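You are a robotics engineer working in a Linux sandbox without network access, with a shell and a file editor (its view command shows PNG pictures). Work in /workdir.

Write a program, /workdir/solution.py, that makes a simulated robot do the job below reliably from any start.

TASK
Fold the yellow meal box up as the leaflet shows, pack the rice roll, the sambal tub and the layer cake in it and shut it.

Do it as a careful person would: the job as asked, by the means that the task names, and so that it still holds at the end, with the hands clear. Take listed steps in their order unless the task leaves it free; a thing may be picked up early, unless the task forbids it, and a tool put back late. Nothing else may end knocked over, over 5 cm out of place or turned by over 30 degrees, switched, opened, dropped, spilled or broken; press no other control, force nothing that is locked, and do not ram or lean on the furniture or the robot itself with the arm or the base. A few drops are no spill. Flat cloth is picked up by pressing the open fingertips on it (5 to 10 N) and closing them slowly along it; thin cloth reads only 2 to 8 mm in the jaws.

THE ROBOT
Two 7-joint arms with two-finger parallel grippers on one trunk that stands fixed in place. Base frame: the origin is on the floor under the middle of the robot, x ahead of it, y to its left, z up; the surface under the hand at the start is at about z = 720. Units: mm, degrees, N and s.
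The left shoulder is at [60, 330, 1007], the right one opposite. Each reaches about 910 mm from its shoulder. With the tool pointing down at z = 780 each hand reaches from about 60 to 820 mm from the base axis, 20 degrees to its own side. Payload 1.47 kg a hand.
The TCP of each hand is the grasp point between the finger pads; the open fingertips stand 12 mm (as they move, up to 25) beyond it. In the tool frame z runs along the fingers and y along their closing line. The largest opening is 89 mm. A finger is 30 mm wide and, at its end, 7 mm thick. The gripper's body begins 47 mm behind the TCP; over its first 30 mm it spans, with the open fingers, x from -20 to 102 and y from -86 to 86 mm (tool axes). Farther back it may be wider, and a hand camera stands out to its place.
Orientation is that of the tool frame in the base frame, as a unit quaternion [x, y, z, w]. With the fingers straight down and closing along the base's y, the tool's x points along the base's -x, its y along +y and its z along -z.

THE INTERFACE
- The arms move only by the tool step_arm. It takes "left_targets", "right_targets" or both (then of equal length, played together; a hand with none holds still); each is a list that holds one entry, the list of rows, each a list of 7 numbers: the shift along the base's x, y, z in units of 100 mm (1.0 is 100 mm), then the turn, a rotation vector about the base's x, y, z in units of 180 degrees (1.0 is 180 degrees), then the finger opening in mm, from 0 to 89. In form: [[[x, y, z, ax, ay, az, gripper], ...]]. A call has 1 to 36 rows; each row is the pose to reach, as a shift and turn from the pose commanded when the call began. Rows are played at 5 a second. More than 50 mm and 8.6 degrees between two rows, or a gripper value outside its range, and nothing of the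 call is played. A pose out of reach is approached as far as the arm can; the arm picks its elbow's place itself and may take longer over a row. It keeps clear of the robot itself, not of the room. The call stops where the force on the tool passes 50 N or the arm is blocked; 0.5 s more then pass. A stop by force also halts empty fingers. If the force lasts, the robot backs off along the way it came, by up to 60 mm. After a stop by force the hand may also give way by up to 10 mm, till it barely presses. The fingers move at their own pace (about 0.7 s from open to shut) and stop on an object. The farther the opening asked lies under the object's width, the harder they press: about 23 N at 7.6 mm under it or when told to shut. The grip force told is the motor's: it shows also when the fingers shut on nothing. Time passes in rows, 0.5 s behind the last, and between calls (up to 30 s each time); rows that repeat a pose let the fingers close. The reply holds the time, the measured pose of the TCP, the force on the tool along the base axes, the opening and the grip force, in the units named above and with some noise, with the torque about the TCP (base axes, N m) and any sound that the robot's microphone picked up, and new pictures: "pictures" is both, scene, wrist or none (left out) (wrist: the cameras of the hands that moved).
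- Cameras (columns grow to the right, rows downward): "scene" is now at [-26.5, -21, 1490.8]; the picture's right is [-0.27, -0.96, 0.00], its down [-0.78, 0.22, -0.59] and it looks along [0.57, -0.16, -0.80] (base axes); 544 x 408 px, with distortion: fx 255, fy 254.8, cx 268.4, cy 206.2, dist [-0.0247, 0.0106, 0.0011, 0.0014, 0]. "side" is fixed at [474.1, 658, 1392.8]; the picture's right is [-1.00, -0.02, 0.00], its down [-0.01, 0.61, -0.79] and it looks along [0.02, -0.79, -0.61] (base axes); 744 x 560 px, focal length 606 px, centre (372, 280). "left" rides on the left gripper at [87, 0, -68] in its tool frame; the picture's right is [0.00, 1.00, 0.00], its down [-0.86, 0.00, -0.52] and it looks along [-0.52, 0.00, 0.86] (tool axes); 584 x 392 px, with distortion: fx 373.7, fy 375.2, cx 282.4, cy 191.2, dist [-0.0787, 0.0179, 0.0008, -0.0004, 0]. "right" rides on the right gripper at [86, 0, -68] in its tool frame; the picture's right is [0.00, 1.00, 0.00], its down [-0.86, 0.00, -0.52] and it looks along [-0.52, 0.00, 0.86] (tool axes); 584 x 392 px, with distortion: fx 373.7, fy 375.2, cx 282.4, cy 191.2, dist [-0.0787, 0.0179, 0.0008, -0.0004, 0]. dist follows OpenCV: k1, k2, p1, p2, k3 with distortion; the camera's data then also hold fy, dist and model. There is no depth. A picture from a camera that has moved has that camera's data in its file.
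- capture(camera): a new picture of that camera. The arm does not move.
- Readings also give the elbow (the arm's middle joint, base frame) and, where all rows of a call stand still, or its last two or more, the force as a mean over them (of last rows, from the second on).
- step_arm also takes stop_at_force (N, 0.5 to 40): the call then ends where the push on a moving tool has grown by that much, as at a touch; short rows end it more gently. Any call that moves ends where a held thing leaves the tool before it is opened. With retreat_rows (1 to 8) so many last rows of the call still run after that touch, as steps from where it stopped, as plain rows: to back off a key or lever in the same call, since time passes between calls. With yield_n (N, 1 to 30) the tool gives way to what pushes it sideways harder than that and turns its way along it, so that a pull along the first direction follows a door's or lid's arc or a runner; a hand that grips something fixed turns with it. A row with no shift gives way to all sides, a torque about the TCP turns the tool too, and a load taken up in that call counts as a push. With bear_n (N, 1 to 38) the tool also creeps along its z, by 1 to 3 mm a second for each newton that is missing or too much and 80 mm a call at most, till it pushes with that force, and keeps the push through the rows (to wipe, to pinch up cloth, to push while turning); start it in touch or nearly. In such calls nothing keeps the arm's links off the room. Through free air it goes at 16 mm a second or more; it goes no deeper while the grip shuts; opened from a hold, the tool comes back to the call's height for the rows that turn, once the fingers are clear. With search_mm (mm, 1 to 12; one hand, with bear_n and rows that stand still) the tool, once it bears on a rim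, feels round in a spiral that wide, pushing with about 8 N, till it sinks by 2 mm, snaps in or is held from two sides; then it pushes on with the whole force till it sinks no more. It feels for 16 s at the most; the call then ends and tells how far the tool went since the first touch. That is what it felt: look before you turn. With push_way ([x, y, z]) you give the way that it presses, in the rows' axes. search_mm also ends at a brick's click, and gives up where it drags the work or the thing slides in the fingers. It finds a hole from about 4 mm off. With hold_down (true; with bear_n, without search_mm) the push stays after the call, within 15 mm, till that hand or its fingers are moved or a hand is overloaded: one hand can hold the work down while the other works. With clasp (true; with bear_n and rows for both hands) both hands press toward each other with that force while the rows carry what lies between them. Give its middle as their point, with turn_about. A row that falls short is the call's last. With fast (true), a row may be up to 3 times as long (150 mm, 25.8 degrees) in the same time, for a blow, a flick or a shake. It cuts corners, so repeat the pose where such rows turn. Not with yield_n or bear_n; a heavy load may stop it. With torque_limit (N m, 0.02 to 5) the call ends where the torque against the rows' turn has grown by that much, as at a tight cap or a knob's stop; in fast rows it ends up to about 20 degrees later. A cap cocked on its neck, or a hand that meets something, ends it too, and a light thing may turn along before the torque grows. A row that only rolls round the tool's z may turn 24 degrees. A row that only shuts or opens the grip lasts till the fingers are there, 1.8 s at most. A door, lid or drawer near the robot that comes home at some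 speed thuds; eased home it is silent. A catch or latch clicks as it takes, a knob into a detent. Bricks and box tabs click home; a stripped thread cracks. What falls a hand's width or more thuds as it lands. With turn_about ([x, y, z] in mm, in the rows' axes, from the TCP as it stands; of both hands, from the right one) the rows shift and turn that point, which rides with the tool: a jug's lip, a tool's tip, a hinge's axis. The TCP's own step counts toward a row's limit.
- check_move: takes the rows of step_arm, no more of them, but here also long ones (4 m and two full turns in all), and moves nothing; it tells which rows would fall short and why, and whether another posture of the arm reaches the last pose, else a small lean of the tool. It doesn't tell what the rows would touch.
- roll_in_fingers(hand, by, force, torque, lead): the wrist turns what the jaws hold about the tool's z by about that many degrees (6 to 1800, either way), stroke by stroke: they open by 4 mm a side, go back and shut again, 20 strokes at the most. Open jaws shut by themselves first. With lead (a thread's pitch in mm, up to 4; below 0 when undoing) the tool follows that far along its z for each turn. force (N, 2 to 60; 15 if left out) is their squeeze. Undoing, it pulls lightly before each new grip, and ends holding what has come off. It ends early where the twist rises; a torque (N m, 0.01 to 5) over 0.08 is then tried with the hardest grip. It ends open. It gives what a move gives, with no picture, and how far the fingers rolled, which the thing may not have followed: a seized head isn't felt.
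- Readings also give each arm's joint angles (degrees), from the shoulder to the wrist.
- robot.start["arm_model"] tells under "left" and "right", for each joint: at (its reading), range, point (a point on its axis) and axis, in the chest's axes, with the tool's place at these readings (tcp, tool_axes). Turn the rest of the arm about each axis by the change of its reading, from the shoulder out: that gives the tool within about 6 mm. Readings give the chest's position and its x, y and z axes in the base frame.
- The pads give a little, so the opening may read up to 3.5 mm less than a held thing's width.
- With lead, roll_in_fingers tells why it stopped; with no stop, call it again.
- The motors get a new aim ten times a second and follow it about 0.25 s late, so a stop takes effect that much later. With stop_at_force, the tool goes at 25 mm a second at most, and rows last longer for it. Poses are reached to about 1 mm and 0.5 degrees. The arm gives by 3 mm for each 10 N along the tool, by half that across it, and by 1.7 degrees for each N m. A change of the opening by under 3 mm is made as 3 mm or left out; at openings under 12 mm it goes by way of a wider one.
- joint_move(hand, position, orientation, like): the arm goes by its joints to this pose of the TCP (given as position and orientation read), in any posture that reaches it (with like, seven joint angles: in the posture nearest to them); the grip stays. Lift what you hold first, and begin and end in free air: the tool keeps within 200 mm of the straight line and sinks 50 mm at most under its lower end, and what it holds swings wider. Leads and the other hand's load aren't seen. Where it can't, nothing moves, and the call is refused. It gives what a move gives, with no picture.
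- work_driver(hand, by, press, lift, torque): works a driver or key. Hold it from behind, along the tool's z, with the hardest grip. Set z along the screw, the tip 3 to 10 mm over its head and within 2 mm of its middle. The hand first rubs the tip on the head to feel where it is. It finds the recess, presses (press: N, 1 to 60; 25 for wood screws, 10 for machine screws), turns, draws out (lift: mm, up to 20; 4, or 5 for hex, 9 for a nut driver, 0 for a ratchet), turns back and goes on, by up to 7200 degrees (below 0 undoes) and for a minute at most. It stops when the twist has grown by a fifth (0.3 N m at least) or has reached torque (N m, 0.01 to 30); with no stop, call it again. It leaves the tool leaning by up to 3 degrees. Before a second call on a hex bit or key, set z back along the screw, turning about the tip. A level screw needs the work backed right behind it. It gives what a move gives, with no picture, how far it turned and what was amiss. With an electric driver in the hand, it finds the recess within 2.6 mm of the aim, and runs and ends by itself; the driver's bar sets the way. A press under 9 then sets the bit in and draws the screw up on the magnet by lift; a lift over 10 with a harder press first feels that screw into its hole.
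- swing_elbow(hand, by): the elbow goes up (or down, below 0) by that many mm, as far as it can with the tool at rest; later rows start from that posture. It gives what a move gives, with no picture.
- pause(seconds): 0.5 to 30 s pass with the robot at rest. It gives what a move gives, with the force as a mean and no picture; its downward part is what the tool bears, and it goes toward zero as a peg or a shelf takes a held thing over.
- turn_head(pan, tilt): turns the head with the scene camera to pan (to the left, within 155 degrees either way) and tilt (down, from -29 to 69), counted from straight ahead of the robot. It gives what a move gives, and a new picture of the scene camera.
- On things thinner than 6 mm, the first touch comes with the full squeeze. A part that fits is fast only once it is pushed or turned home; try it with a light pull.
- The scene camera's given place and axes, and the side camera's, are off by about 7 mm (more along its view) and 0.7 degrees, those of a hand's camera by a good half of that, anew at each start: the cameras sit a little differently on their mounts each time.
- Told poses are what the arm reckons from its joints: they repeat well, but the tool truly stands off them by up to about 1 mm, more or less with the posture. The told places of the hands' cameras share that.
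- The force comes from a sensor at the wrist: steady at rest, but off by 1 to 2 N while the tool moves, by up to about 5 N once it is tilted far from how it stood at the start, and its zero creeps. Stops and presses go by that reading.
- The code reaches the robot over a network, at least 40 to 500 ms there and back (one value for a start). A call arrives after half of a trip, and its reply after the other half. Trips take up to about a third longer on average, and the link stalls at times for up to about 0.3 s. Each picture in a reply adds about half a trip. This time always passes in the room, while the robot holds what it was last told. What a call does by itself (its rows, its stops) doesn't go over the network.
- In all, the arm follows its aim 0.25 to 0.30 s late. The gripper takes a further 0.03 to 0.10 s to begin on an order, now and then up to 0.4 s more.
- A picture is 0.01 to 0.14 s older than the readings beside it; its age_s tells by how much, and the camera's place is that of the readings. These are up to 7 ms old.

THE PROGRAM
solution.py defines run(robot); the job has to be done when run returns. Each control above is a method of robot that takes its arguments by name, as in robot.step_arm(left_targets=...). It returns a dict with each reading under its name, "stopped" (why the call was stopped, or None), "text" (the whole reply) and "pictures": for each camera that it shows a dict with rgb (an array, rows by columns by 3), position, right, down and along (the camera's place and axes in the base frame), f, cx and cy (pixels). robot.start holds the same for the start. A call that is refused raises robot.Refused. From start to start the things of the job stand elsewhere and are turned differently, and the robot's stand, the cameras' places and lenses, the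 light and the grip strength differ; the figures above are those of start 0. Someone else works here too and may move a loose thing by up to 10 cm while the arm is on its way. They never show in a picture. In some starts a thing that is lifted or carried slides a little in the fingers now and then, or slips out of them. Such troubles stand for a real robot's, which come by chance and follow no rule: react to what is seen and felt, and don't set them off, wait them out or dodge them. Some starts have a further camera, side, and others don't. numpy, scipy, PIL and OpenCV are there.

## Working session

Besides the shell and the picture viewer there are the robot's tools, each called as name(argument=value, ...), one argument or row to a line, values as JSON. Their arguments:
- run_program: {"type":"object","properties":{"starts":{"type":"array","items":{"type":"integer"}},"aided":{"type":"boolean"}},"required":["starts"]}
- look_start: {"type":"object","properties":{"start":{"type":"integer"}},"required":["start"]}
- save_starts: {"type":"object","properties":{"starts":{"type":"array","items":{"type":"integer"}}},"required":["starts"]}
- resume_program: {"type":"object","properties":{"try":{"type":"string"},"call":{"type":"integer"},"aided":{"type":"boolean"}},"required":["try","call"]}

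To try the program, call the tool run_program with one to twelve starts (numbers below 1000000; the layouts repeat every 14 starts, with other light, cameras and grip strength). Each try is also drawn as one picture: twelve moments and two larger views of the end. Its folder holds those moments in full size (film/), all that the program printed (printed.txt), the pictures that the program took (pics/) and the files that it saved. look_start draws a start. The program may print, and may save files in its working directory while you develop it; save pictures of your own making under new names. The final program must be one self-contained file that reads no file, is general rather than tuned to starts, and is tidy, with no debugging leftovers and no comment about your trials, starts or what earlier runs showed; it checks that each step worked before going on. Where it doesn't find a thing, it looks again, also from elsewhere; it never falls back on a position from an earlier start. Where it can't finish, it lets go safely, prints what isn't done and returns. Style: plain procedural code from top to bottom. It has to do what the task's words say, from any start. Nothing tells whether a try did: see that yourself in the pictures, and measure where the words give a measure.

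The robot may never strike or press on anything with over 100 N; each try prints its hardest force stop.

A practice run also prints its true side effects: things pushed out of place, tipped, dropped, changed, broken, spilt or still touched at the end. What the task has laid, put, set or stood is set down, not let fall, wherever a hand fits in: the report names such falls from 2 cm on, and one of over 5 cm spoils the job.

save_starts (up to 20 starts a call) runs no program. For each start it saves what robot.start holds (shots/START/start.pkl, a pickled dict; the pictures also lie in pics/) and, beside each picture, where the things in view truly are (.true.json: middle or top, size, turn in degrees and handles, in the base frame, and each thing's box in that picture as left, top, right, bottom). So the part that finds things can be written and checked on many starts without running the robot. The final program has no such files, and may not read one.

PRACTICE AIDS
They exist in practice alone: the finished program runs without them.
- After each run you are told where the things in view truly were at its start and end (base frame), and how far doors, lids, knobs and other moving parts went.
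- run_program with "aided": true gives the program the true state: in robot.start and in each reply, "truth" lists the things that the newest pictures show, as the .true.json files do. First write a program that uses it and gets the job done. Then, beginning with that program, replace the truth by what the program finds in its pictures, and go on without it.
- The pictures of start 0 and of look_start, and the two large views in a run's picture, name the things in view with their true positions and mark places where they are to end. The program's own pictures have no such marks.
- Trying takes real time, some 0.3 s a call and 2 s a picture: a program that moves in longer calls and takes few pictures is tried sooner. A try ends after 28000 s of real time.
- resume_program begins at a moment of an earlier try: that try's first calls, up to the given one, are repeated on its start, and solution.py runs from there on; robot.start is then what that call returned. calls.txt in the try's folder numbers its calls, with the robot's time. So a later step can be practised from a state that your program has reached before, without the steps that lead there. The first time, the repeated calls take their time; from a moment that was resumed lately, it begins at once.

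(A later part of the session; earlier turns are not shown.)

View /workdir/runs/049_start8/film.png

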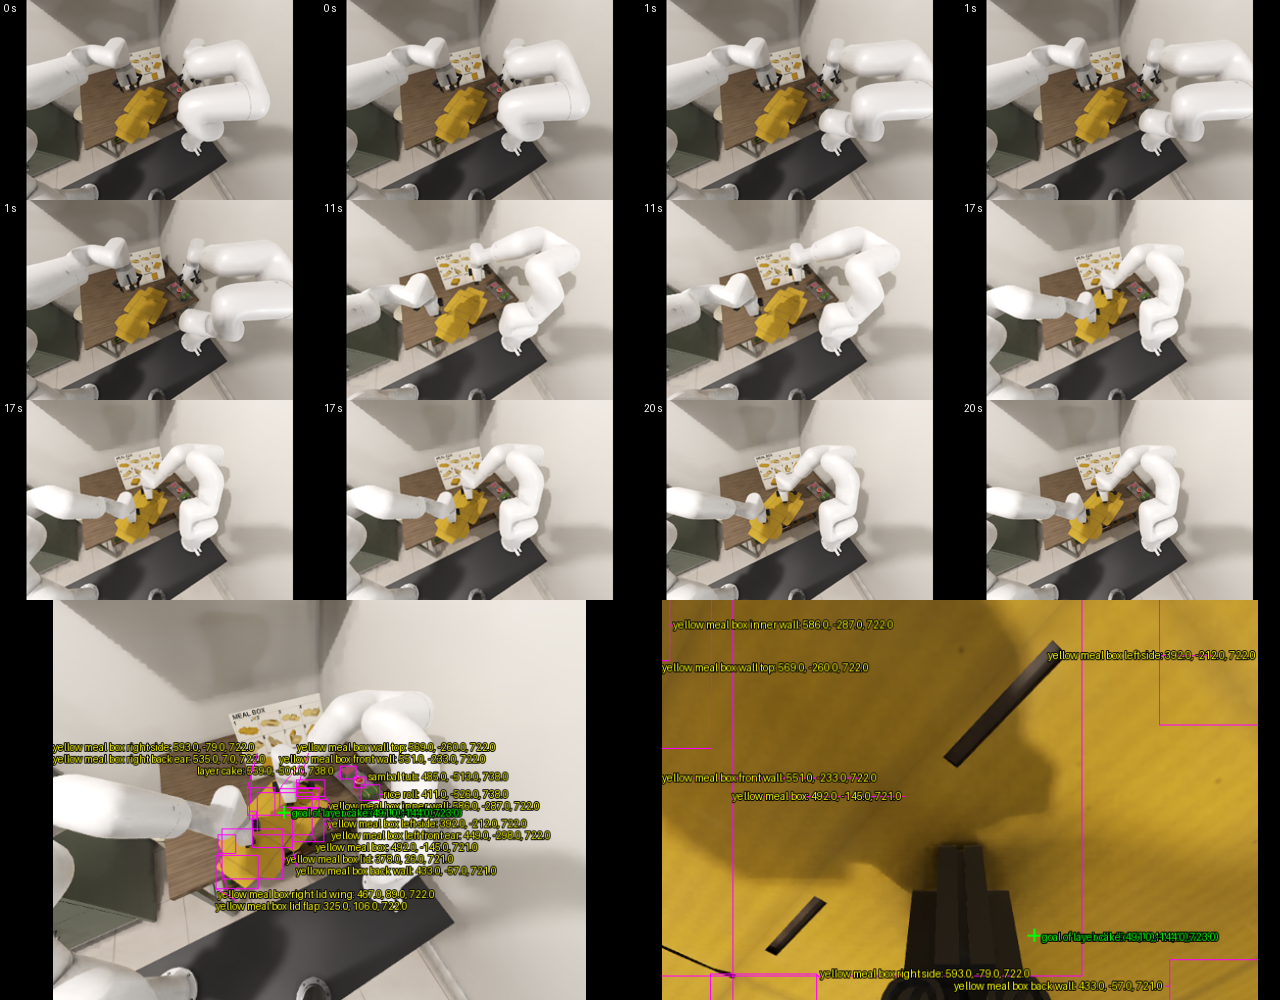

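```bash
cd /workdir; ls; cat mk.sh; wc -l src/*; ls runs | tail -20; nproc; free -g
```

```text
dev
mk.sh
pics
runs
shots
solution.py
src
start0
#!/bin/sh
# mk.sh truth|aid|final
cd /workdir
case $1 in
truth) cat src/a_motion.py src/b_truth.py src/c_steps.py src/d_aid.py $2 > solution.py;;
aid) cat src/a_motion.py src/b_vision.py src/c_steps.py src/d_aid.py $2 > solution.py;;
final) cat src/a_motion.py src/b_vision.py src/c_steps.py > solution.py;;
esac
python3 -c "import ast;ast.parse(open('solution.py').read())"
  282 src/a_motion.py
   35 src/b_truth.py
  365 src/c_steps.py
   37 src/d_aid.py
  719 total
032_start3
033_start3
034_start3
035_start3
036_start3
037_start3
038_start3
039_start3
040_start3
041_start3
042_start3
043_start3
044_start3
045_start3
046_start3
047_start0
048_start0
049_start0
049_start4
049_start8
2
               total        used        free      shared  buff/cache   available
Mem:               3           0           3           0           0           3
Swap:              0           0           0
```

```bash
cd /workdir; cat src/a_motion.py src/b_truth.py
```

```text
"""Fold the meal box, pack the rice roll, the sambal tub and the layer cake in it, and shut it.

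Box frame: origin on the table under the middle of the base, X across the sides, Y toward the lid.
A pose is (position, rotation matrix, opening) of a TCP in the base frame. Units: mm, degrees, N, s.
Card springs back to about 0.6 of the angle it was held at, so folds are overbent and then measured.
"""
import re

import cv2
import numpy as np
from scipy.spatial.transform import Rotation

HANDS = ('left', 'right')
DOWN = np.diag([-1.0, 1.0, -1.0])
UP = np.array([0.0, 0.0, 1.0])
HOVER = 130          # height of the fingertips between jobs and for looking
NARROW = -15         # tool x of the narrow side of the fingers that faces away from the camera
FINGER = 6.5         # thickness of a finger
CARD = 3.0           # thickness of the card
# Give of the joints (rad per N mm) and of the tool (mm per N along and across it, rad per N mm).
JOINT_GIVE = np.array([0.37, 1.05, 2.1, 0.8, 0.5, 4.0, 28.0]) * 1e-6
GIVE_ALONG, GIVE_ACROSS, GIVE_TWIST = 0.27, 0.137, 18e-6

STATE = {}           # robot, last reply, clicks heard, the hand that holds the box down
AIM = {}             # the pose last commanded to each hand
BOX = {}             # origin, yaw and fold angles of the box as last seen


class Trouble(Exception):
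    """A step did not work."""


class Slipped(Trouble):
    """A thing left the fingers."""


# ---------------------------------------------------------------- geometry

def vec(*values):
    return np.array(values, float)


def sin(angle):
    return np.sin(np.radians(angle))


def cos(angle):
    return np.cos(np.radians(angle))


def heading(direction):
    return np.degrees(np.arctan2(direction[1], direction[0]))


def turn(axis, angle):
    return Rotation.from_rotvec(vec(*axis) * np.radians(angle)).as_matrix()


def down(yaw, lean=0):
    """Fingers down, the camera toward -X at yaw 0; the wrist leans toward -Y by lean."""
    return turn((1, 0, 0), lean) @ turn(UP, yaw) @ DOWN


def box_axes():
    return turn(UP, BOX['yaw'])


def finger_reach(opening):
    """How far the fingertips stand beyond the TCP; they ride on 55 mm links."""
    return np.sqrt(55 ** 2 - (opening / 2 - 9) ** 2) - 30.04


def tip_pose(point, rotation, opening=0, x=0, y=0):
    """The pose that puts the point (x, y) of the fingertips' plane at a point of the box frame."""
    rotation = box_axes() @ rotation
    place = BOX['origin'] + box_axes() @ vec(*point)
    return place - rotation @ vec(x, y, finger_reach(opening)), rotation, opening


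# ---------------------------------------------------------------- moving

def note(reply):
    STATE['reply'] = reply
    for line in reply['text'].splitlines():
        if 'heard' in line:
            STATE['clicks'] += line.count('click')
    return reply


def reading(hand, name):
    return np.array(STATE['reply'][f'{hand}_{name}'], float)


def measured(hand):
    return reading(hand, 'position'), Rotation.from_quat(reading(hand, 'orientation')).as_matrix()


def tip_height(hand):
    position, rotation = measured(hand)
    return (position + rotation[:, 2] * finger_reach(reading(hand, 'grip_width')))[2] - BOX['origin'][2]


def pause(seconds):
    note(STATE['robot'].pause(seconds=seconds))


def line(start, end, mm=40, rows=1):
    spin = Rotation.from_matrix(end[1] @ start[1].T).as_rotvec()
    shift = end[0] - start[0]
    rows = int(np.ceil(max(rows, np.linalg.norm(shift) / mm, np.degrees(np.linalg.norm(spin)) / 8)))
    return [(start[0] + shift * t, Rotation.from_rotvec(spin * t).as_matrix() @ start[1], end[2])
            for t in np.arange(1, rows + 1) / rows]


def polyline(hand, way, mm):
    return [pose for start, end in zip([AIM[hand], *way], way) for pose in line(start, end, mm)]


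def padded(paths):
    count = max(map(len, paths.values()))
    return {hand: path + path[-1:] * (count - len(path)) for hand, path in paths.items()}


def row(hand, pose):
    spin = Rotation.from_matrix(pose[1] @ AIM[hand][1].T).as_rotvec()
    return [float(value) for value in (*(pose[0] - AIM[hand][0]) / 100, *spin / np.pi, pose[2])]


def play(paths, **options):
    """Play lists of poses for one or both hands; tells whether a touch that was asked for ended it."""
    while paths := {hand: path for hand, path in paths.items() if path}:
        paths = padded(paths)
        targets = {f'{hand}_targets': [[row(hand, pose) for pose in path[:36]]] for hand, path in paths.items()}
        reply = note(STATE['robot'].step_arm(**targets, **options))
        AIM.update({hand: path[:36][-1] for hand, path in paths.items()})
        why = reply['stopped'] or ('a pose is out of reach' if 'out of reach' in reply['text'] else '')
        if not why:
            paths = {hand: path[36:] for hand, path in paths.items()}
            continue
        # A stop leaves the hands commanded to where they are, so a pressing hand has eased off.
        wanted = dict(AIM)
        for hand in HANDS if reply['stopped'] else paths:
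            AIM[hand] = (*measured(hand), AIM[hand][2])
        if 'held thing left' not in why:
            if 'stop_at_force' in options and reply['stopped']:
                return True
            raise Trouble(why)
        if STATE['carrying']:
            raise Slipped('it slipped out of the fingers')
        done = int(re.search(r'row (\d+)', why)[1]) - 1
        rest = {hand: paths[hand][done:] if hand in paths else [wanted[hand]] for hand in HANDS}
        back = padded({hand: line(AIM[hand], path[0], rows=4) for hand, path in rest.items()})
        paths = {hand: back[hand] + rest[hand][1:] for hand in HANDS}
    return False


def go(hand, *way, mm=40, **options):
    return play({hand: polyline(hand, way, mm)}, **options)


def go_both(left, right, mm=40):
    play({'left': polyline('left', left, mm), 'right': polyline('right', right, mm)})


def raised(pose, by):
    return pose[0] + UP * by, pose[1], pose[2]


def grip(hand, opening):
    go(hand, (*AIM[hand][:2], opening))


def lean_and_yaw(hand, rotation):
    """Split a rotation into its lean from straight down and a yaw within the wrist's range."""
    axis = np.cross(-UP, rotation[:, 2])
    size = np.linalg.norm(axis)
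    lean = axis / max(size, 1e-9) * np.arctan2(size, -rotation[2, 2])
    lowest = -45 if hand == 'left' else -5
    yaw = heading(-Rotation.from_rotvec(-lean).apply(rotation[:, 0]))
    return lean, (yaw - lowest) % 360 + lowest


def swing(hand, start, end):
    """Like line, but the wrist goes the way round that its range allows."""
    (lean0, yaw0), (lean1, yaw1) = lean_and_yaw(hand, start[1]), lean_and_yaw(hand, end[1])
    angle = abs(yaw1 - yaw0) + np.degrees(np.linalg.norm(lean1 - lean0))
    rows = int(np.ceil(max(1, np.linalg.norm(end[0] - start[0]) / 45, angle / 8)))
    return [(start[0] + (end[0] - start[0]) * t,
             Rotation.from_rotvec(lean0 + (lean1 - lean0) * t).as_matrix() @ down(yaw0 + (yaw1 - yaw0) * t),
             end[2]) for t in np.arange(1, rows + 1) / rows]


def keep_elbow_up(hand):
    joints = reading(hand, 'joint angles')
    if abs(joints[1]) > 15 and abs(joints[2]) > 15:
        try:
            note(STATE['robot'].swing_elbow(hand=hand, by=150))
        except STATE['robot'].Refused:
            pass


def travel(height=115, **goals):
    """Take hands to poses: up to a TCP height over the table, across and down."""
    level = BOX['origin'][2] + height
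    paths = {}
    for hand, goal in goals.items():
        start, end = (raised(pose, max(0, level - pose[0][2])) for pose in (AIM[hand], goal))
        across = swing(hand, start, end)
        wait = int(abs(goal[2] - start[2]) / 20 + 3) - len(across) if abs(goal[2] - start[2]) > 10 else 0
        paths[hand] = line(AIM[hand], start) + across + [end] * wait + line(end, goal)
    play(paths)
    for hand in goals:
        keep_elbow_up(hand)


def take_places(left, right):
    """Take both hands to poses in the air. They part first, and turn only while they are well apart."""
    middle = (left[0][1] + right[0][1]) / 2

    def apart(pose, side):
        position, rotation, opening = pose
        return position + vec(0, side * max(0, 165 - side * (position[1] - middle)), 0), rotation, opening

    lift_hands()
    go_both([apart(AIM['left'], 1)], [apart(AIM['right'], -1)])
    travel(left=apart(left, 1), right=apart(right, -1))
    go_both([left] * 2, [right] * 2)


def hover(x, y, yaw, opening=0, height=HOVER):
    return tip_pose((x, y, height), down(yaw), opening)


def jacobian(hand):
    model = STATE['robot'].start['arm_model'][hand]
    rotation, shift, joints = np.eye(3), np.zeros(3), []
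    for zero, point, axis, angle in zip(model['at'], model['point'], model['axis'], reading(hand, 'joint angles')):
        point, axis = rotation @ point + shift, rotation @ axis
        joints.append((point, axis))
        step = turn(axis, angle - zero)
        rotation, shift = step @ rotation, step @ (shift - point) + point
    tcp = rotation @ model['tcp'] + shift
    return np.array([[*np.cross(axis, tcp - point), *axis] for point, axis in joints]).T


def pushing(hand, pose, force, x=0, y=0):
    """The aim that ends at pose while the fingertips' point (x, y) pushes with a force in the box frame."""
    position, rotation, opening = pose
    load, along, arm = -box_axes() @ vec(*force), rotation[:, 2], jacobian(hand)
    torque = np.cross(rotation @ vec(x, y, finger_reach(opening)), load)
    give = arm @ (JOINT_GIVE * (arm.T @ np.r_[load, torque]))
    give += np.r_[GIVE_ACROSS * load + (GIVE_ALONG - GIVE_ACROSS) * along * (along @ load), GIVE_TWIST * torque]
    return position - give[:3], Rotation.from_rotvec(-give[3:]).as_matrix() @ rotation, opening


def holding(sideways=(0, 0, 0)):
    """The aim of the hand that holds the box down, while it also pushes sideways."""
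    hand, pose, force, corner = STATE['holder']
    return pushing(hand, pose, vec(*sideways) - UP * force, *corner)


def press(hand, point, yaw, force, lean=0):
    """Press the shut fingers on a point of the box and keep them there."""
    rotation = down(yaw, lean)
    corner = vec(-15, -5) * np.sign(np.round(rotation[2, :2], 2))
    pose = tip_pose(point, rotation, 0, *corner)
    travel(height=HOVER + 20, **{hand: raised(pose, 8)})
    STATE['holder'] = hand, pose, force, corner
    go(hand, holding(), holding(), mm=5)
    if reading(hand, 'ft_force')[2] < force / 2:
        raise Trouble('the holding hand feels no box under it')


def lift_hands():
    """Take both hands straight up to the height for travelling, easing off a press first."""
    level = BOX['origin'][2] + HOVER + 20
    if STATE['holder']:
        hand, pose = STATE['holder'][:2]
        STATE['holder'] = None
        go(hand, raised(pose, 10), mm=8)
    go_both(*([raised(AIM[hand], max(0, level - AIM[hand][0][2]))] for hand in HANDS))


def panel(parent, hinge, outward, length):
    return dict(parent=parent, hinge=vec(*hinge, 1.5), outward=vec(*outward, 0), length=length)
PANELS = {'front wall': panel(None,(0,-76.5),(0,-1),58), 'wall top': panel(None,(0,0),(0,1),1), 'inner wall': panel(None,(0,0),(0,1),1),
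  'back wall': panel(None,(0,76.5),(0,1),58), 'lid': panel(None,(0,0),(0,1),1), 'lid flap': panel('lid',(0,277.5),(0,1),49.5)}
for s,n in ((-1,'left'),(1,'right')):
    PANELS[n+' side']=panel(None,(s*91.5,0),(s,0),58.5); PANELS[n+' lid wing']=panel('lid',(s*87,222),(s,0),50)
    for e,m in ((-1,'front'),(1,'back')): PANELS[f'{n} {m} ear']=panel(None,(s*120,e*73.3),(0,e),58.5)
FOODS = {'rice roll': dict(size=(90,39,29),squeeze=5,height=4,place=(-32,0)),
         'sambal tub': dict(size=(47,47,28),squeeze=4,height=12,place=(33,38)),
         'layer cake': dict(size=(60,36,28),squeeze=5,height=6,place=(33,-24))}
def take(camera):
    r=STATE['robot'].capture(camera=camera); upd(r); p=dict(r['pictures'][camera]); p['camera']=camera
    DATA.append(dict(pic=p,truth=copy.deepcopy(TRUTH),box=copy.deepcopy(BOX),step=CUR[0],tool=measured(camera) if camera in HANDS else None,n=CALLS[0]))
    pickle.dump(DATA[-1],open(f'v{len(DATA):03d}.pkl','wb')); return p
def from_truth():
    old=BOX['origin'].copy(); b=TRUTH['box']; BOX['origin'][:2]=b['centre'][:2]; BOX['yaw']=b['yaw']
    l,r=TRUTH.get('left side'),TRUTH.get('right side'); t=TRUTH.get('lid')
    if t and abs(t['now'])<1 and abs(TRUTH.get('back wall',t)['now'])<1:
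        y=heading(vec(*t['centre'])-BOX['origin'])-90
        if abs(y-b['yaw'])<1: BOX['yaw']=y
    for n in PANELS:
        if n in TRUTH: BOX['angles'][n]=TRUTH[n]['now']
    return np.linalg.norm(BOX['origin']-old)
def find_blank(): take('scene'); from_truth()
def look(*hands,moved=()):
    for h in hands: take(h)
    d=from_truth()
    if d>10: print('   box moved',round(d))
    return d
def fit_mounts(views): from_truth()
def see_food(name,place=None,yaw=None):
    take('right'); t=TRUTH[name]; return vec(*t['centre'][:2],BOX['origin'][2]+4),t['yaw']+(90 if name=='sambal tub' else 0)
def find_food(name):
    travel(height=200,right=(vec(540,-250,1020),down(270),89)); return see_food(name)
```

```bash
cd /workdir; cat src/c_steps.py src/d_aid.py
```

```text
# ---------------------------------------------------------------- folding

def lay_out_blank():
    """Slide the blank with two fingertips to where both hands reach all round it."""
    find_blank()
    goal, goal_yaw = vec(515, min(50, BOX['origin'][1] + 235)), -15
    spots = {'left': ((0, 175), 255), 'right': ((0, -50), 75)}

    def tips(height):
        return {hand: tip_pose((*spot, height), down(yaw - BOX['yaw'])) for hand, (spot, yaw) in spots.items()}

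    def pressed():
        return {hand: pushing(hand, pose, (0, 0, -10)) for hand, pose in tips(CARD).items()}

    for _ in range(10):
        take_places(**tips(HOVER + 40))
        if look('right', 'left') > 25:
            continue
        if not STATE['touched']:
            go('right', tips(25)['right'])
            if not go('right', tips(-20)['right'], mm=5, stop_at_force=4):
                raise Trouble('the fingers feel no table under the blank')
            BOX['origin'][2] += tip_height('right') - CARD
        origin, yaw = BOX['origin'].copy(), BOX['yaw']
        shift, spin = vec(*(goal - origin[:2]), 0), (goal_yaw - yaw + 180) % 360 - 180
        if STATE['touched'] and np.linalg.norm(shift) < 12 and abs(spin) < 3:
            return
        go_both(*([pose] for pose in tips(12).values()))
        go_both(*([pose] * 2 for pose in pressed().values()), mm=5)
        origin[2] += np.mean([tip_height(hand) for hand in HANDS]) - CARD
        STATE['touched'] = True
        paths = {hand: [] for hand in HANDS}
        # The fingertips creep a little on the card, so they go a little farther than it has to.
        for share in np.linspace(0, 1.1, int(max(np.linalg.norm(shift) / 20, abs(spin) / 5)) + 2):
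            BOX.update(origin=origin + shift * share, yaw=yaw + spin * share)
            for hand, pose in pressed().items():
                paths[hand].append(pose)
        go_both(*(paths[hand] + [paths[hand][-1], tips(20)[hand]] for hand in HANDS))
        BOX.update(origin=origin + shift, yaw=yaw + spin)
    raise Trouble('the blank does not come to its place')


def calibrate_cameras():
    """See the flat blank from several sides with each hand's camera, to learn how the cameras sit."""
    views = []
    for left, right in (((0, 290, 270, 89, 170), (0, -150, 90, 89, 170)),
                        ((110, 230, 180, 89, 130), (-130, -90, 360, 89, 120)),
                        ((-130, 200, 0, 89, 190), (120, -70, 180, 89, 190))):
        take_places(hover(*left), hover(*right))
        views += [take(hand) for hand in HANDS]
    fit_mounts(views)


def hold_box(hand, look_pose, point, yaw, force, lean=0):
    """Hold the box down with the other hand, and see from the working hand where it lies then."""
    other = HANDS[hand == 'left']
    for _ in range(3):
        take_places(**{hand: hover(*look_pose), other: hover(point[0], point[1] - 320 * sin(lean), yaw)})
        if look(hand) > 25:
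            continue
        press(other, (*point, CARD), yaw, force, lean)
        if look(hand) < 8:
            return
    raise Trouble('the box does not lie still')


def edge_pose(name, along, height, lean=0):
    """The narrow side of the fingers faces a panel's free edge, at a place measured from its hinge."""
    hinge, outward = PANELS[name]['hinge'], PANELS[name]['outward']
    rotation = turn(np.cross(UP, outward), lean) @ down(heading(-outward))
    return tip_pose((*(hinge + outward * along)[:2], height), rotation, x=NARROW)


def crack(hand, name, length, squeeze, angle, lift, seconds=0):
    """Press against the edge of a flat panel and carry it up by friction, so that it stays ajar."""
    outward, holder = PANELS[name]['outward'], STATE['holder'][0]

    def edge(along, height, force):
        return pushing(hand, edge_pose(name, along, height), force, NARROW)

    def raised_edge(by):
        radial, normal = outward * cos(by) + UP * sin(by), UP * cos(by) - outward * sin(by)
        return edge(length * cos(by) + 1.5 * sin(by), floor + length * sin(by) + 1.5 * (1 - cos(by)),
                    normal * lift * min(1, by / 12) - radial * squeeze)

    travel(**{hand: edge_pose(name, length + 8, 8)})
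    free = reading(hand, 'ft_force')
    go(hand, *[edge(length + 6, 0, -UP * 3)] * 2, edge(length + 1, 0, -UP * 3), mm=4)
    floor = max(0, tip_height(hand))
    forces = (2, squeeze / 2, squeeze, squeeze)
    play({hand: [edge(length, floor, -outward * force - UP * 2) for force in forces],
          holder: [holding(outward * force * 0.45) for force in forces]})
    play({hand: [raised_edge(by) for by in np.linspace(angle / 5, angle, 5)] + [raised_edge(angle)] * int(seconds * 5)})
    felt = (reading(hand, 'ft_force') - free) @ box_axes() @ outward
    top = length * sin(angle)
    play({hand: [raised_edge(angle * 0.7), edge_pose(name, length - 3, top * 0.4),
                 edge_pose(name, length + 6, top * 0.3), edge_pose(name, length + 8, 3)],
          holder: [holding(outward * force * 0.45) for force in (squeeze, squeeze / 2, 0, 0)]})
    if felt < squeeze / 5:
        raise Trouble(f'the {name} slid off the fingers')


def bend(hand, name, length, angle, radius, seconds):
    """Push a panel that stands ajar up and over to an angle, hold it there and let it spring back."""
    outward = PANELS[name]['outward']

    def arc(by):
        pose = edge_pose(name, radius * cos(by) + 1.5 * sin(by), 1.5 + radius * sin(by) - 1.5 * cos(by),
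                         np.clip((by - 90) / 2, 0, 15))
        return pushing(hand, pose, (UP * cos(by) - outward * sin(by)) * np.interp(by, (135, 150), (4, 9)), NARROW)

    way = [edge_pose(name, length + 8, 2), edge_pose(name, length + 1, 2)]
    for by, force, drop in ((10, 4, 10), (16, 7, 11), (23, 8, 11), (30, 8, 11), (40, 7, 12), (50, 5, 15),
                            (62, 4, 19), (75, 4, 21)):
        pose = edge_pose(name, length * cos(by) + 1.5 * sin(by), max(2, 1.5 + length * sin(by) - drop))
        way.append(pushing(hand, pose, UP - outward * force, NARROW))
    go(hand, *way, mm=6)
    go(hand, *map(arc, np.linspace(min(90, angle - 10), angle, 9)), mm=8)
    pause(seconds)
    clear = 15 if angle > 120 else 45
    go(hand, *map(arc, np.arange(angle, 89, -15)), edge_pose(name, clear, radius),
       edge_pose(name, clear + 10, radius + 30), mm=15)


def fold_up(name, hand, spot, yaw, lean, angle, seconds, least):
    """Crease a flat panel until it stands at the least angle by itself."""
    hinge, outward, length = (PANELS[name][key] for key in ('hinge', 'outward', 'length'))
    look_pose = (*(hinge + outward * (length + 20))[:2], heading(-outward))
    hold_box(hand, look_pose, spot, yaw, 28, lean)
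    for _ in range(4):
        if BOX['angles'][name] < 6:
            crack(hand, name, length, 16, 30, 4)
        else:
            travel(**{hand: edge_pose(name, length + 8, 8)})
        bend(hand, name, length, angle, length * 0.79, seconds)
        travel(**{hand: hover(*look_pose)})
        look(hand, moved=[name])
        if BOX['angles'][name] >= least:
            return
        angle = min(angle + np.clip((least + 2 - BOX['angles'][name]) / 0.6, 3, 10), 168)
    raise Trouble(f'the {name} springs back')


def fold_ear(hand, name, yaw, squeeze):
    """Push an ear round with the inner finger, then close the jaws over the ear and its side."""
    side, end = np.sign(PANELS[name]['hinge'][:2])
    rotation = down(yaw)

    def pad(inward, beyond, opening=50, height=22):
        return tip_pose((side * (91.5 - inward), end * (73.3 + beyond), height), rotation, opening,
                        y=-side * np.sign(rotation[0, 1]) * opening / 2)

    travel(**{hand: pad(-56, 50)})
    go(hand, pad(-5, 50), pad(20, 44), pad(36, 30), pad(42, 15), pad(42, 0), pad(36, -14), pad(30, -20), mm=8)
    for opening, beyond in ((33, -20), (squeeze, -25)):
        go(hand, *[pad(opening - 2, beyond, opening)] * 2)
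    pause(5)
    # On the way out the outer finger sets the side upright again.
    go(hand, *[pad(43 + squeeze / 2, -25, 89)] * 4, *[pad(90.5, -25, 89, 40)] * 3, pad(83, -25, 89, 42), mm=8)
    go(hand, pad(83, -25, 89, 95), mm=20)


def fold_ears(end):
    hand, yaw, sign = ('right', 90, -1) if end == 'front' else ('left', 270, 1)
    look_pose = (0, sign * 150, yaw, 89)
    hold_box(hand, look_pose, (0, -sign * 103), 360 - yaw, 15)
    for name in (f'right {end} ear', f'left {end} ear'):
        for squeeze in (21, 17, 14):
            if BOX['angles'][name] < 88:
                fold_ear(hand, name, yaw, squeeze)
                travel(**{hand: hover(*look_pose)})
                look(hand, moved=[name])
        if BOX['angles'][name] < 84:
            raise Trouble(f'the {name} springs back')


def lock_front():
    """Raise the front wall, roll the inner wall over the ears and work its tabs into their slots."""
    hand = 'right'

    def pad(y, height, lean, opening, behind=0):
        """The leading finger's pad, or its back, at a place; the other finger follows on the outside."""
        return tip_pose((0, y, height), down(180, lean), opening, y=-opening / 2 - behind)

    def pinch(y, height, lean, opening):
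        go(hand, *[(*pad(y, height, lean, opening)[:2], 0)] * 3, mm=6)

    hold_box(hand, (0, -215, 90), (0, 70), 270, 20, lean=-6)
    crack(hand, 'front wall', 120, 8, 35, 2.3, seconds=2)
    travel(right=pad(-215, 10, 30, 0, FINGER))
    go(hand, pad(-195, 10, 30, 0, FINGER),
       *[pad(-76.5 - 103 * cos(by) - 1.5 * sin(by), 1.5 + 103 * sin(by), 30, 0, FINGER)
         for by in (8, 15, 22, 30, 40, 50, 60, 70, 80)], mm=12)
    go(hand, *[pad(-92, 104, 25, 54, FINGER)] * 2, pad(-78, 106, 25, 54, FINGER), mm=12)
    go(hand, *[pad(-74 + 46 * sin(by), 63 + 44 * cos(by), 25 - by / 9, 54, FINGER) for by in range(15, 91, 15)], mm=8)
    pause(4)
    for opening, height, lean in ((54, 62, 18), (53, 51, 18), (49, 40, 16), (40, 27, 12), (32, 20, 6), (26, 16, 0)):
        go(hand, *[pad(-78.5 + opening * cos(lean), height, lean, opening)] * 3, mm=6)
    STATE['clicks'] = 0
    for opening, height, lean in ((23, 16, 0), (20, 17, 3), (18, 18, 6), (15, 19, 8), (10, 17, 0)):
        pinch(opening - 78.5, height, lean, opening)
    # Rocking the pinch lifts the tabs off the base and then pushes the wall's foot over the slots.
    for _ in range(4):
        for opening, height, lean in ((11, 17, -2), (11, 17, -4), (12, 17, -6), (13, 17, -8), (11, 16, -2), (10, 14, 0)):
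            pinch(-68.5, height, lean, opening)
        if STATE['clicks'] >= 2:
            break
        for opening, height, lean in ((11, 18, 4), (12, 19, 8), (10, 17, 0)):
            pinch(opening - 78.5, height, lean, opening)
    go(hand, *[pad(-53, 20, 0, 40)] * 3, pad(-53, 100, 0, 40), mm=20)
    take_places(hover(0, 220, 270), hover(0, -73, 90))
    press(hand, (0, -73, 61), 90, 25)
    pause(5)
    take_places(hover(0, 110, 270), hover(0, -190, 90))
    look('left', moved=['front wall', 'wall top', 'inner wall'])
    if STATE['clicks'] < 2:
        raise Trouble('the tabs did not click into their slots')


def draw_box_over():
    """Draw the box to the right by its front wall, so that both hands reach the lid."""
    take_places(hover(0, 220, 270), hover(0, -73, 180, 36))
    look('right')
    start = tip_pose((0, -73, 35), down(180), 36)
    go('right', raised(start, 50), start, mm=20)
    grip('right', 6)
    go('right', (start[0] + vec(0, -110, 0), start[1], 6), mm=15)
    grip('right', 36)
    BOX['origin'][1] -= 110
    lift_hands()


def under_lid(angle, radius, offset, lean):
    """The back of the left fingertips on a circle round the back wall's crease."""
    point = (0, 76.5 + radius * cos(angle) - offset * sin(angle), 1.5 + radius * sin(angle) + offset * cos(angle))
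    return tip_pose(point, down(180, -lean), y=FINGER)


def raise_back_wall():
    """Lift the lid under its flap until the back wall stands, and let it sink back to stand open."""
    look_pose = (0, 360, 270)
    hold_box('left', look_pose, (0, -25), 90, 20)
    travel(left=under_lid(0, 260, 11, 38))
    go('left', under_lid(0, 211, 11, 38), mm=12)
    go('left', *[under_lid(by, 211, 11, 38) for by in range(3, 98, 4)], mm=15)
    pause(4)
    go('left', *[under_lid(by, 211, 11, 38) for by in range(85, 24, -10)], under_lid(12, 235, 0, 45),
       under_lid(12, 300, 0, 45), mm=20)
    travel(height=200, left=hover(*look_pose, height=200))
    look('left', moved=['back wall', 'lid'])
    if BOX['angles']['back wall'] < 20:
        raise Trouble('the back wall falls flat again')
    lift_hands()


# ---------------------------------------------------------------- packing and shutting

def pack(name):
    food, hand = FOODS[name], 'right'
    width = food['size'][1]
    squeeze = width - food['squeeze']
    place, yaw = find_food(name)
    for _ in range(4):
        turn_to = (yaw - 135) % 180 + 135
        level = food['height'] + finger_reach(squeeze)
        travel(height=HOVER + 20, right=(vec(*place[:2], BOX['origin'][2] + level + 100), down(turn_to), width + 24))
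        before = place
        place, yaw = see_food(name, place, yaw)
        if np.linalg.norm(place - before) < 12:
            break
    grasp = (place + UP * level, down((yaw - turn_to + 90) % 180 - 90 + turn_to), width + 24)
    go(hand, raised(grasp, 45))
    go(hand, grasp, mm=15)
    grip(hand, width + 5)
    grip(hand, squeeze)
    pause(0.5)
    if reading(hand, 'grip_force') < 1:
        raise Trouble(f'the fingers missed the {name}')
    STATE['carrying'] = name
    go(hand, raised(AIM[hand], 20), mm=5)
    goal = tip_pose((*food['place'], CARD + food['height'] + 0.5), down(90), squeeze)
    travel(height=100, right=raised(goal, 10))
    go(hand, goal, mm=4)
    STATE['carrying'] = None
    grip(hand, width + 8)
    go(hand, raised(AIM[hand], 80), mm=15)
    travel(right=hover(0, -50, 90, 89))
    look(hand)


def shut_lid():
    """Swing the lid over with the left hand, tuck its flap in with the right and press it home."""
    def on_lid(angle, along, opening):
        point = (0, 76.5 - along * sin(angle) + 1.5 * cos(angle), 59.6 + along * cos(angle) + 1.5 * sin(angle))
        return tip_pose(point, down(180, -38), opening, y=opening / 2 + FINGER)

    def astride(lean, forward=0, downward=0):
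        """One finger behind the back wall, the other on the lid."""
        return pushing('left', tip_pose((0, 78, 50), down(180, -lean), 89, y=-44.5), (0, -forward, -downward))

    def ahead(y, height, lean=0, force=0):
        return pushing('right', tip_pose((0, y, height), down(90, lean), x=NARROW), (0, force, 0), NARROW)

    travel(right=hover(0, -60, 90))
    look('right')
    travel(height=200, left=under_lid(12, 300, 0, 55), right=ahead(-88, 30, 30))
    go_both([under_lid(14, 230, 0, 55), under_lid(16, 180, 0, 55)], [ahead(-78.5, 30, 30)], mm=20)
    go('left', *[under_lid(by, 180, 0, np.interp(by, (40, 80), (55, 38))) for by in range(20, 101, 5)], mm=15)
    for angle, along, opening in ((20, 110, 30), (30, 100, 60), (40, 92, 89), (48, 88, 89), (56, 85, 89)):
        go('left', on_lid(angle, along, opening), mm=8)
    go('left', astride(31), mm=5)
    go('right', ahead(-115, 40, 15), ahead(-118, 95), ahead(-100, 95))
    # The fingers sink along with the flap's edge, which would jam if it had to slide on them.
    for angle, force in ((115, 2), (123, 4), (133, 4), (143, 4), (153, 3), (163, 3), (169, 3)):
        edge_y, edge_z = -50.9 - 51 * sin(angle), 124.5 + 51 * cos(angle)
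        go_both([astride(31, force)], [ahead(edge_y, max(66, edge_z - 12), force=force)], mm=3)
    for lean, y in ((28, -62), (25, -63), (22, -65)):
        go_both([astride(lean, 3, 3)], [ahead(y, 66, force=3)], mm=2)
    go_both([astride(21, 2, 3)], [ahead(-90, 68), ahead(-115, 80, 10), ahead(-100, 30, 30), ahead(-78.5, 30, 30)])
    go('left', *[astride(lean, 2, 4) for lean in np.linspace(20, 6, 10)])
    pause(6)
    go_both([raised(astride(6), 25)], [ahead(-95, 35, 30)], mm=5)
    take_places(hover(0, 260, 270, 89), hover(0, -130, 90, 89))
    pause(3)
    look('right', moved=['back wall', 'lid', 'lid flap'])


STEPS = (
    ('lay out the blank', lay_out_blank),
    ('calibrate the cameras', calibrate_cameras),
    ('fold up the left side', fold_up, 'left side', 'left', (55, 0), 180, 0, 154, 7, 88),
    ('fold up the right side', fold_up, 'right side', 'right', (-50, 0), 0, 0, 154, 7, 88),
    ('fold in the front ears', fold_ears, 'front'),
    ('fold in the back ears', fold_ears, 'back'),
    ('fold and lock the front wall', lock_front),
    ('draw the box over', draw_box_over),
    ('crease the left wing', fold_up, 'left lid wing', 'left', (35, 222), 180, 30, 158, 5, 91),
    ('crease the right wing', fold_up, 'right lid wing', 'left', (-30, 222), 360, 30, 158, 5, 91),
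    ('crease the flap', fold_up, 'lid flap', 'left', (0, 215), 360, 30, 92, 3, 42),
    ('raise the back wall', raise_back_wall),
    ('pack the rice roll', pack, 'rice roll'),
    ('pack the sambal tub', pack, 'sambal tub'),
    ('pack the layer cake', pack, 'layer cake'),
    ('shut the lid', shut_lid),
)


def begin(robot):
    STATE.update(robot=robot, reply=robot.start, clicks=0, holder=None, carrying=None, touched=False)
    BOX.update(origin=vec(520, 0, 720), yaw=0.0, angles=dict.fromkeys(PANELS, 0.0))
    for hand in HANDS:
        AIM[hand] = (*measured(hand), min(89.0, float(reading(hand, 'grip_width'))))


def run(robot):
    begin(robot)
    for hand in HANDS:
        keep_elbow_up(hand)
    for what, step, *arguments in STEPS:
        try:
            step(*arguments)
        except (Trouble, robot.Refused) as why:
            print('Not done:', what, why)
            return

# ---- development aid: tracing
import copy, pickle, sys, time
TRUTH={}; DATA=[]; CUR=['']; CALLS=[0]; MINF=[None]
AB={'left side':'Ls','right side':'Rs','left front ear':'Lfe','right front ear':'Rfe','left back ear':'Lbe','right back ear':'Rbe','front wall':'F','wall top':'T','inner wall':'I','back wall':'B','lid':'Lid','left lid wing':'Lw','right lid wing':'Rw','lid flap':'Fl'}
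def upd(r):
    CALLS[0]+=1; t=r.get('truth') or []
    for x in (t['things'] if isinstance(t,dict) else t): TRUTH[x['name'].replace('yellow meal box','').strip() or 'box']=x
def tru():
    if 'box' not in TRUTH: return ''
    b=TRUTH['box']; d=box_axes().T@(vec(*b['centre'])-BOX['origin'])
    return ' '.join(f"{v}={TRUTH[k]['now']:.0f}" for k,v in AB.items() if k in TRUTH and abs(TRUTH[k]['now'])>.5)+f" box={np.round(d).astype(int).tolist()},{b['yaw']-BOX['yaw']:.1f},{b['tilt']}"
_note=note
def note(reply):
    _note(reply); upd(reply); f=sys._getframe(1); names=[]
    while f and f.f_code.co_name!='run':
        if f.f_code.co_name not in ('play','go','go_both','traced','note'): names.append(f.f_code.co_name)
        f=f.f_back
    s=f"{CALLS[0]} {reply['time_s']:.0f}s {'<'.join(names[:2])}"
    for h in HANDS:
        p,R=measured(h); p=box_axes().T@(p+R[:,2]*finger_reach(reading(h,'grip_width'))-BOX['origin'])
        s+=f" {h[0]}{np.round(p).astype(int).tolist()}F{np.round(box_axes().T@reading(h,'ft_force')).astype(int).tolist()}g{reading(h,'grip_width'):.0f}/{reading(h,'grip_force'):.0f}".replace(', ',',')
    ex=' '.join(l for l in reply['text'].splitlines() if 'heard' in l or 'reach' in l)+' '+(reply['stopped'] or '')[:90]
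    open('trace.txt','a').write(s+' '+tru()+' '+ex+'\n')
    open('q.txt','a').write(f"{CALLS[0]} "+' '.join(str(reply[h+k]) for h in HANDS for k in ('_joint angles','_elbow'))+'\n')
    return reply
def _wrap(what,fn):
    def traced(*a):
        CUR[0]=what; open('trace.txt','a').write('== '+what+'\n')
        try: return fn(*a)
        finally:
            open('log.txt','a').write(f"{CALLS[0]} {what[-18:]}: {tru()}\n"); pickle.dump((dict(AIM),copy.deepcopy(BOX),globals().get('MOUNT')),open(f'state{CALLS[0]}.pkl','wb'))
    return traced
STEPS=tuple((s[0],_wrap(s[0],s[1]),*s[2:]) for s in STEPS)
_run=run
def run(robot):
    upd(robot.start); CALLS[0]=0; _run(robot)
```

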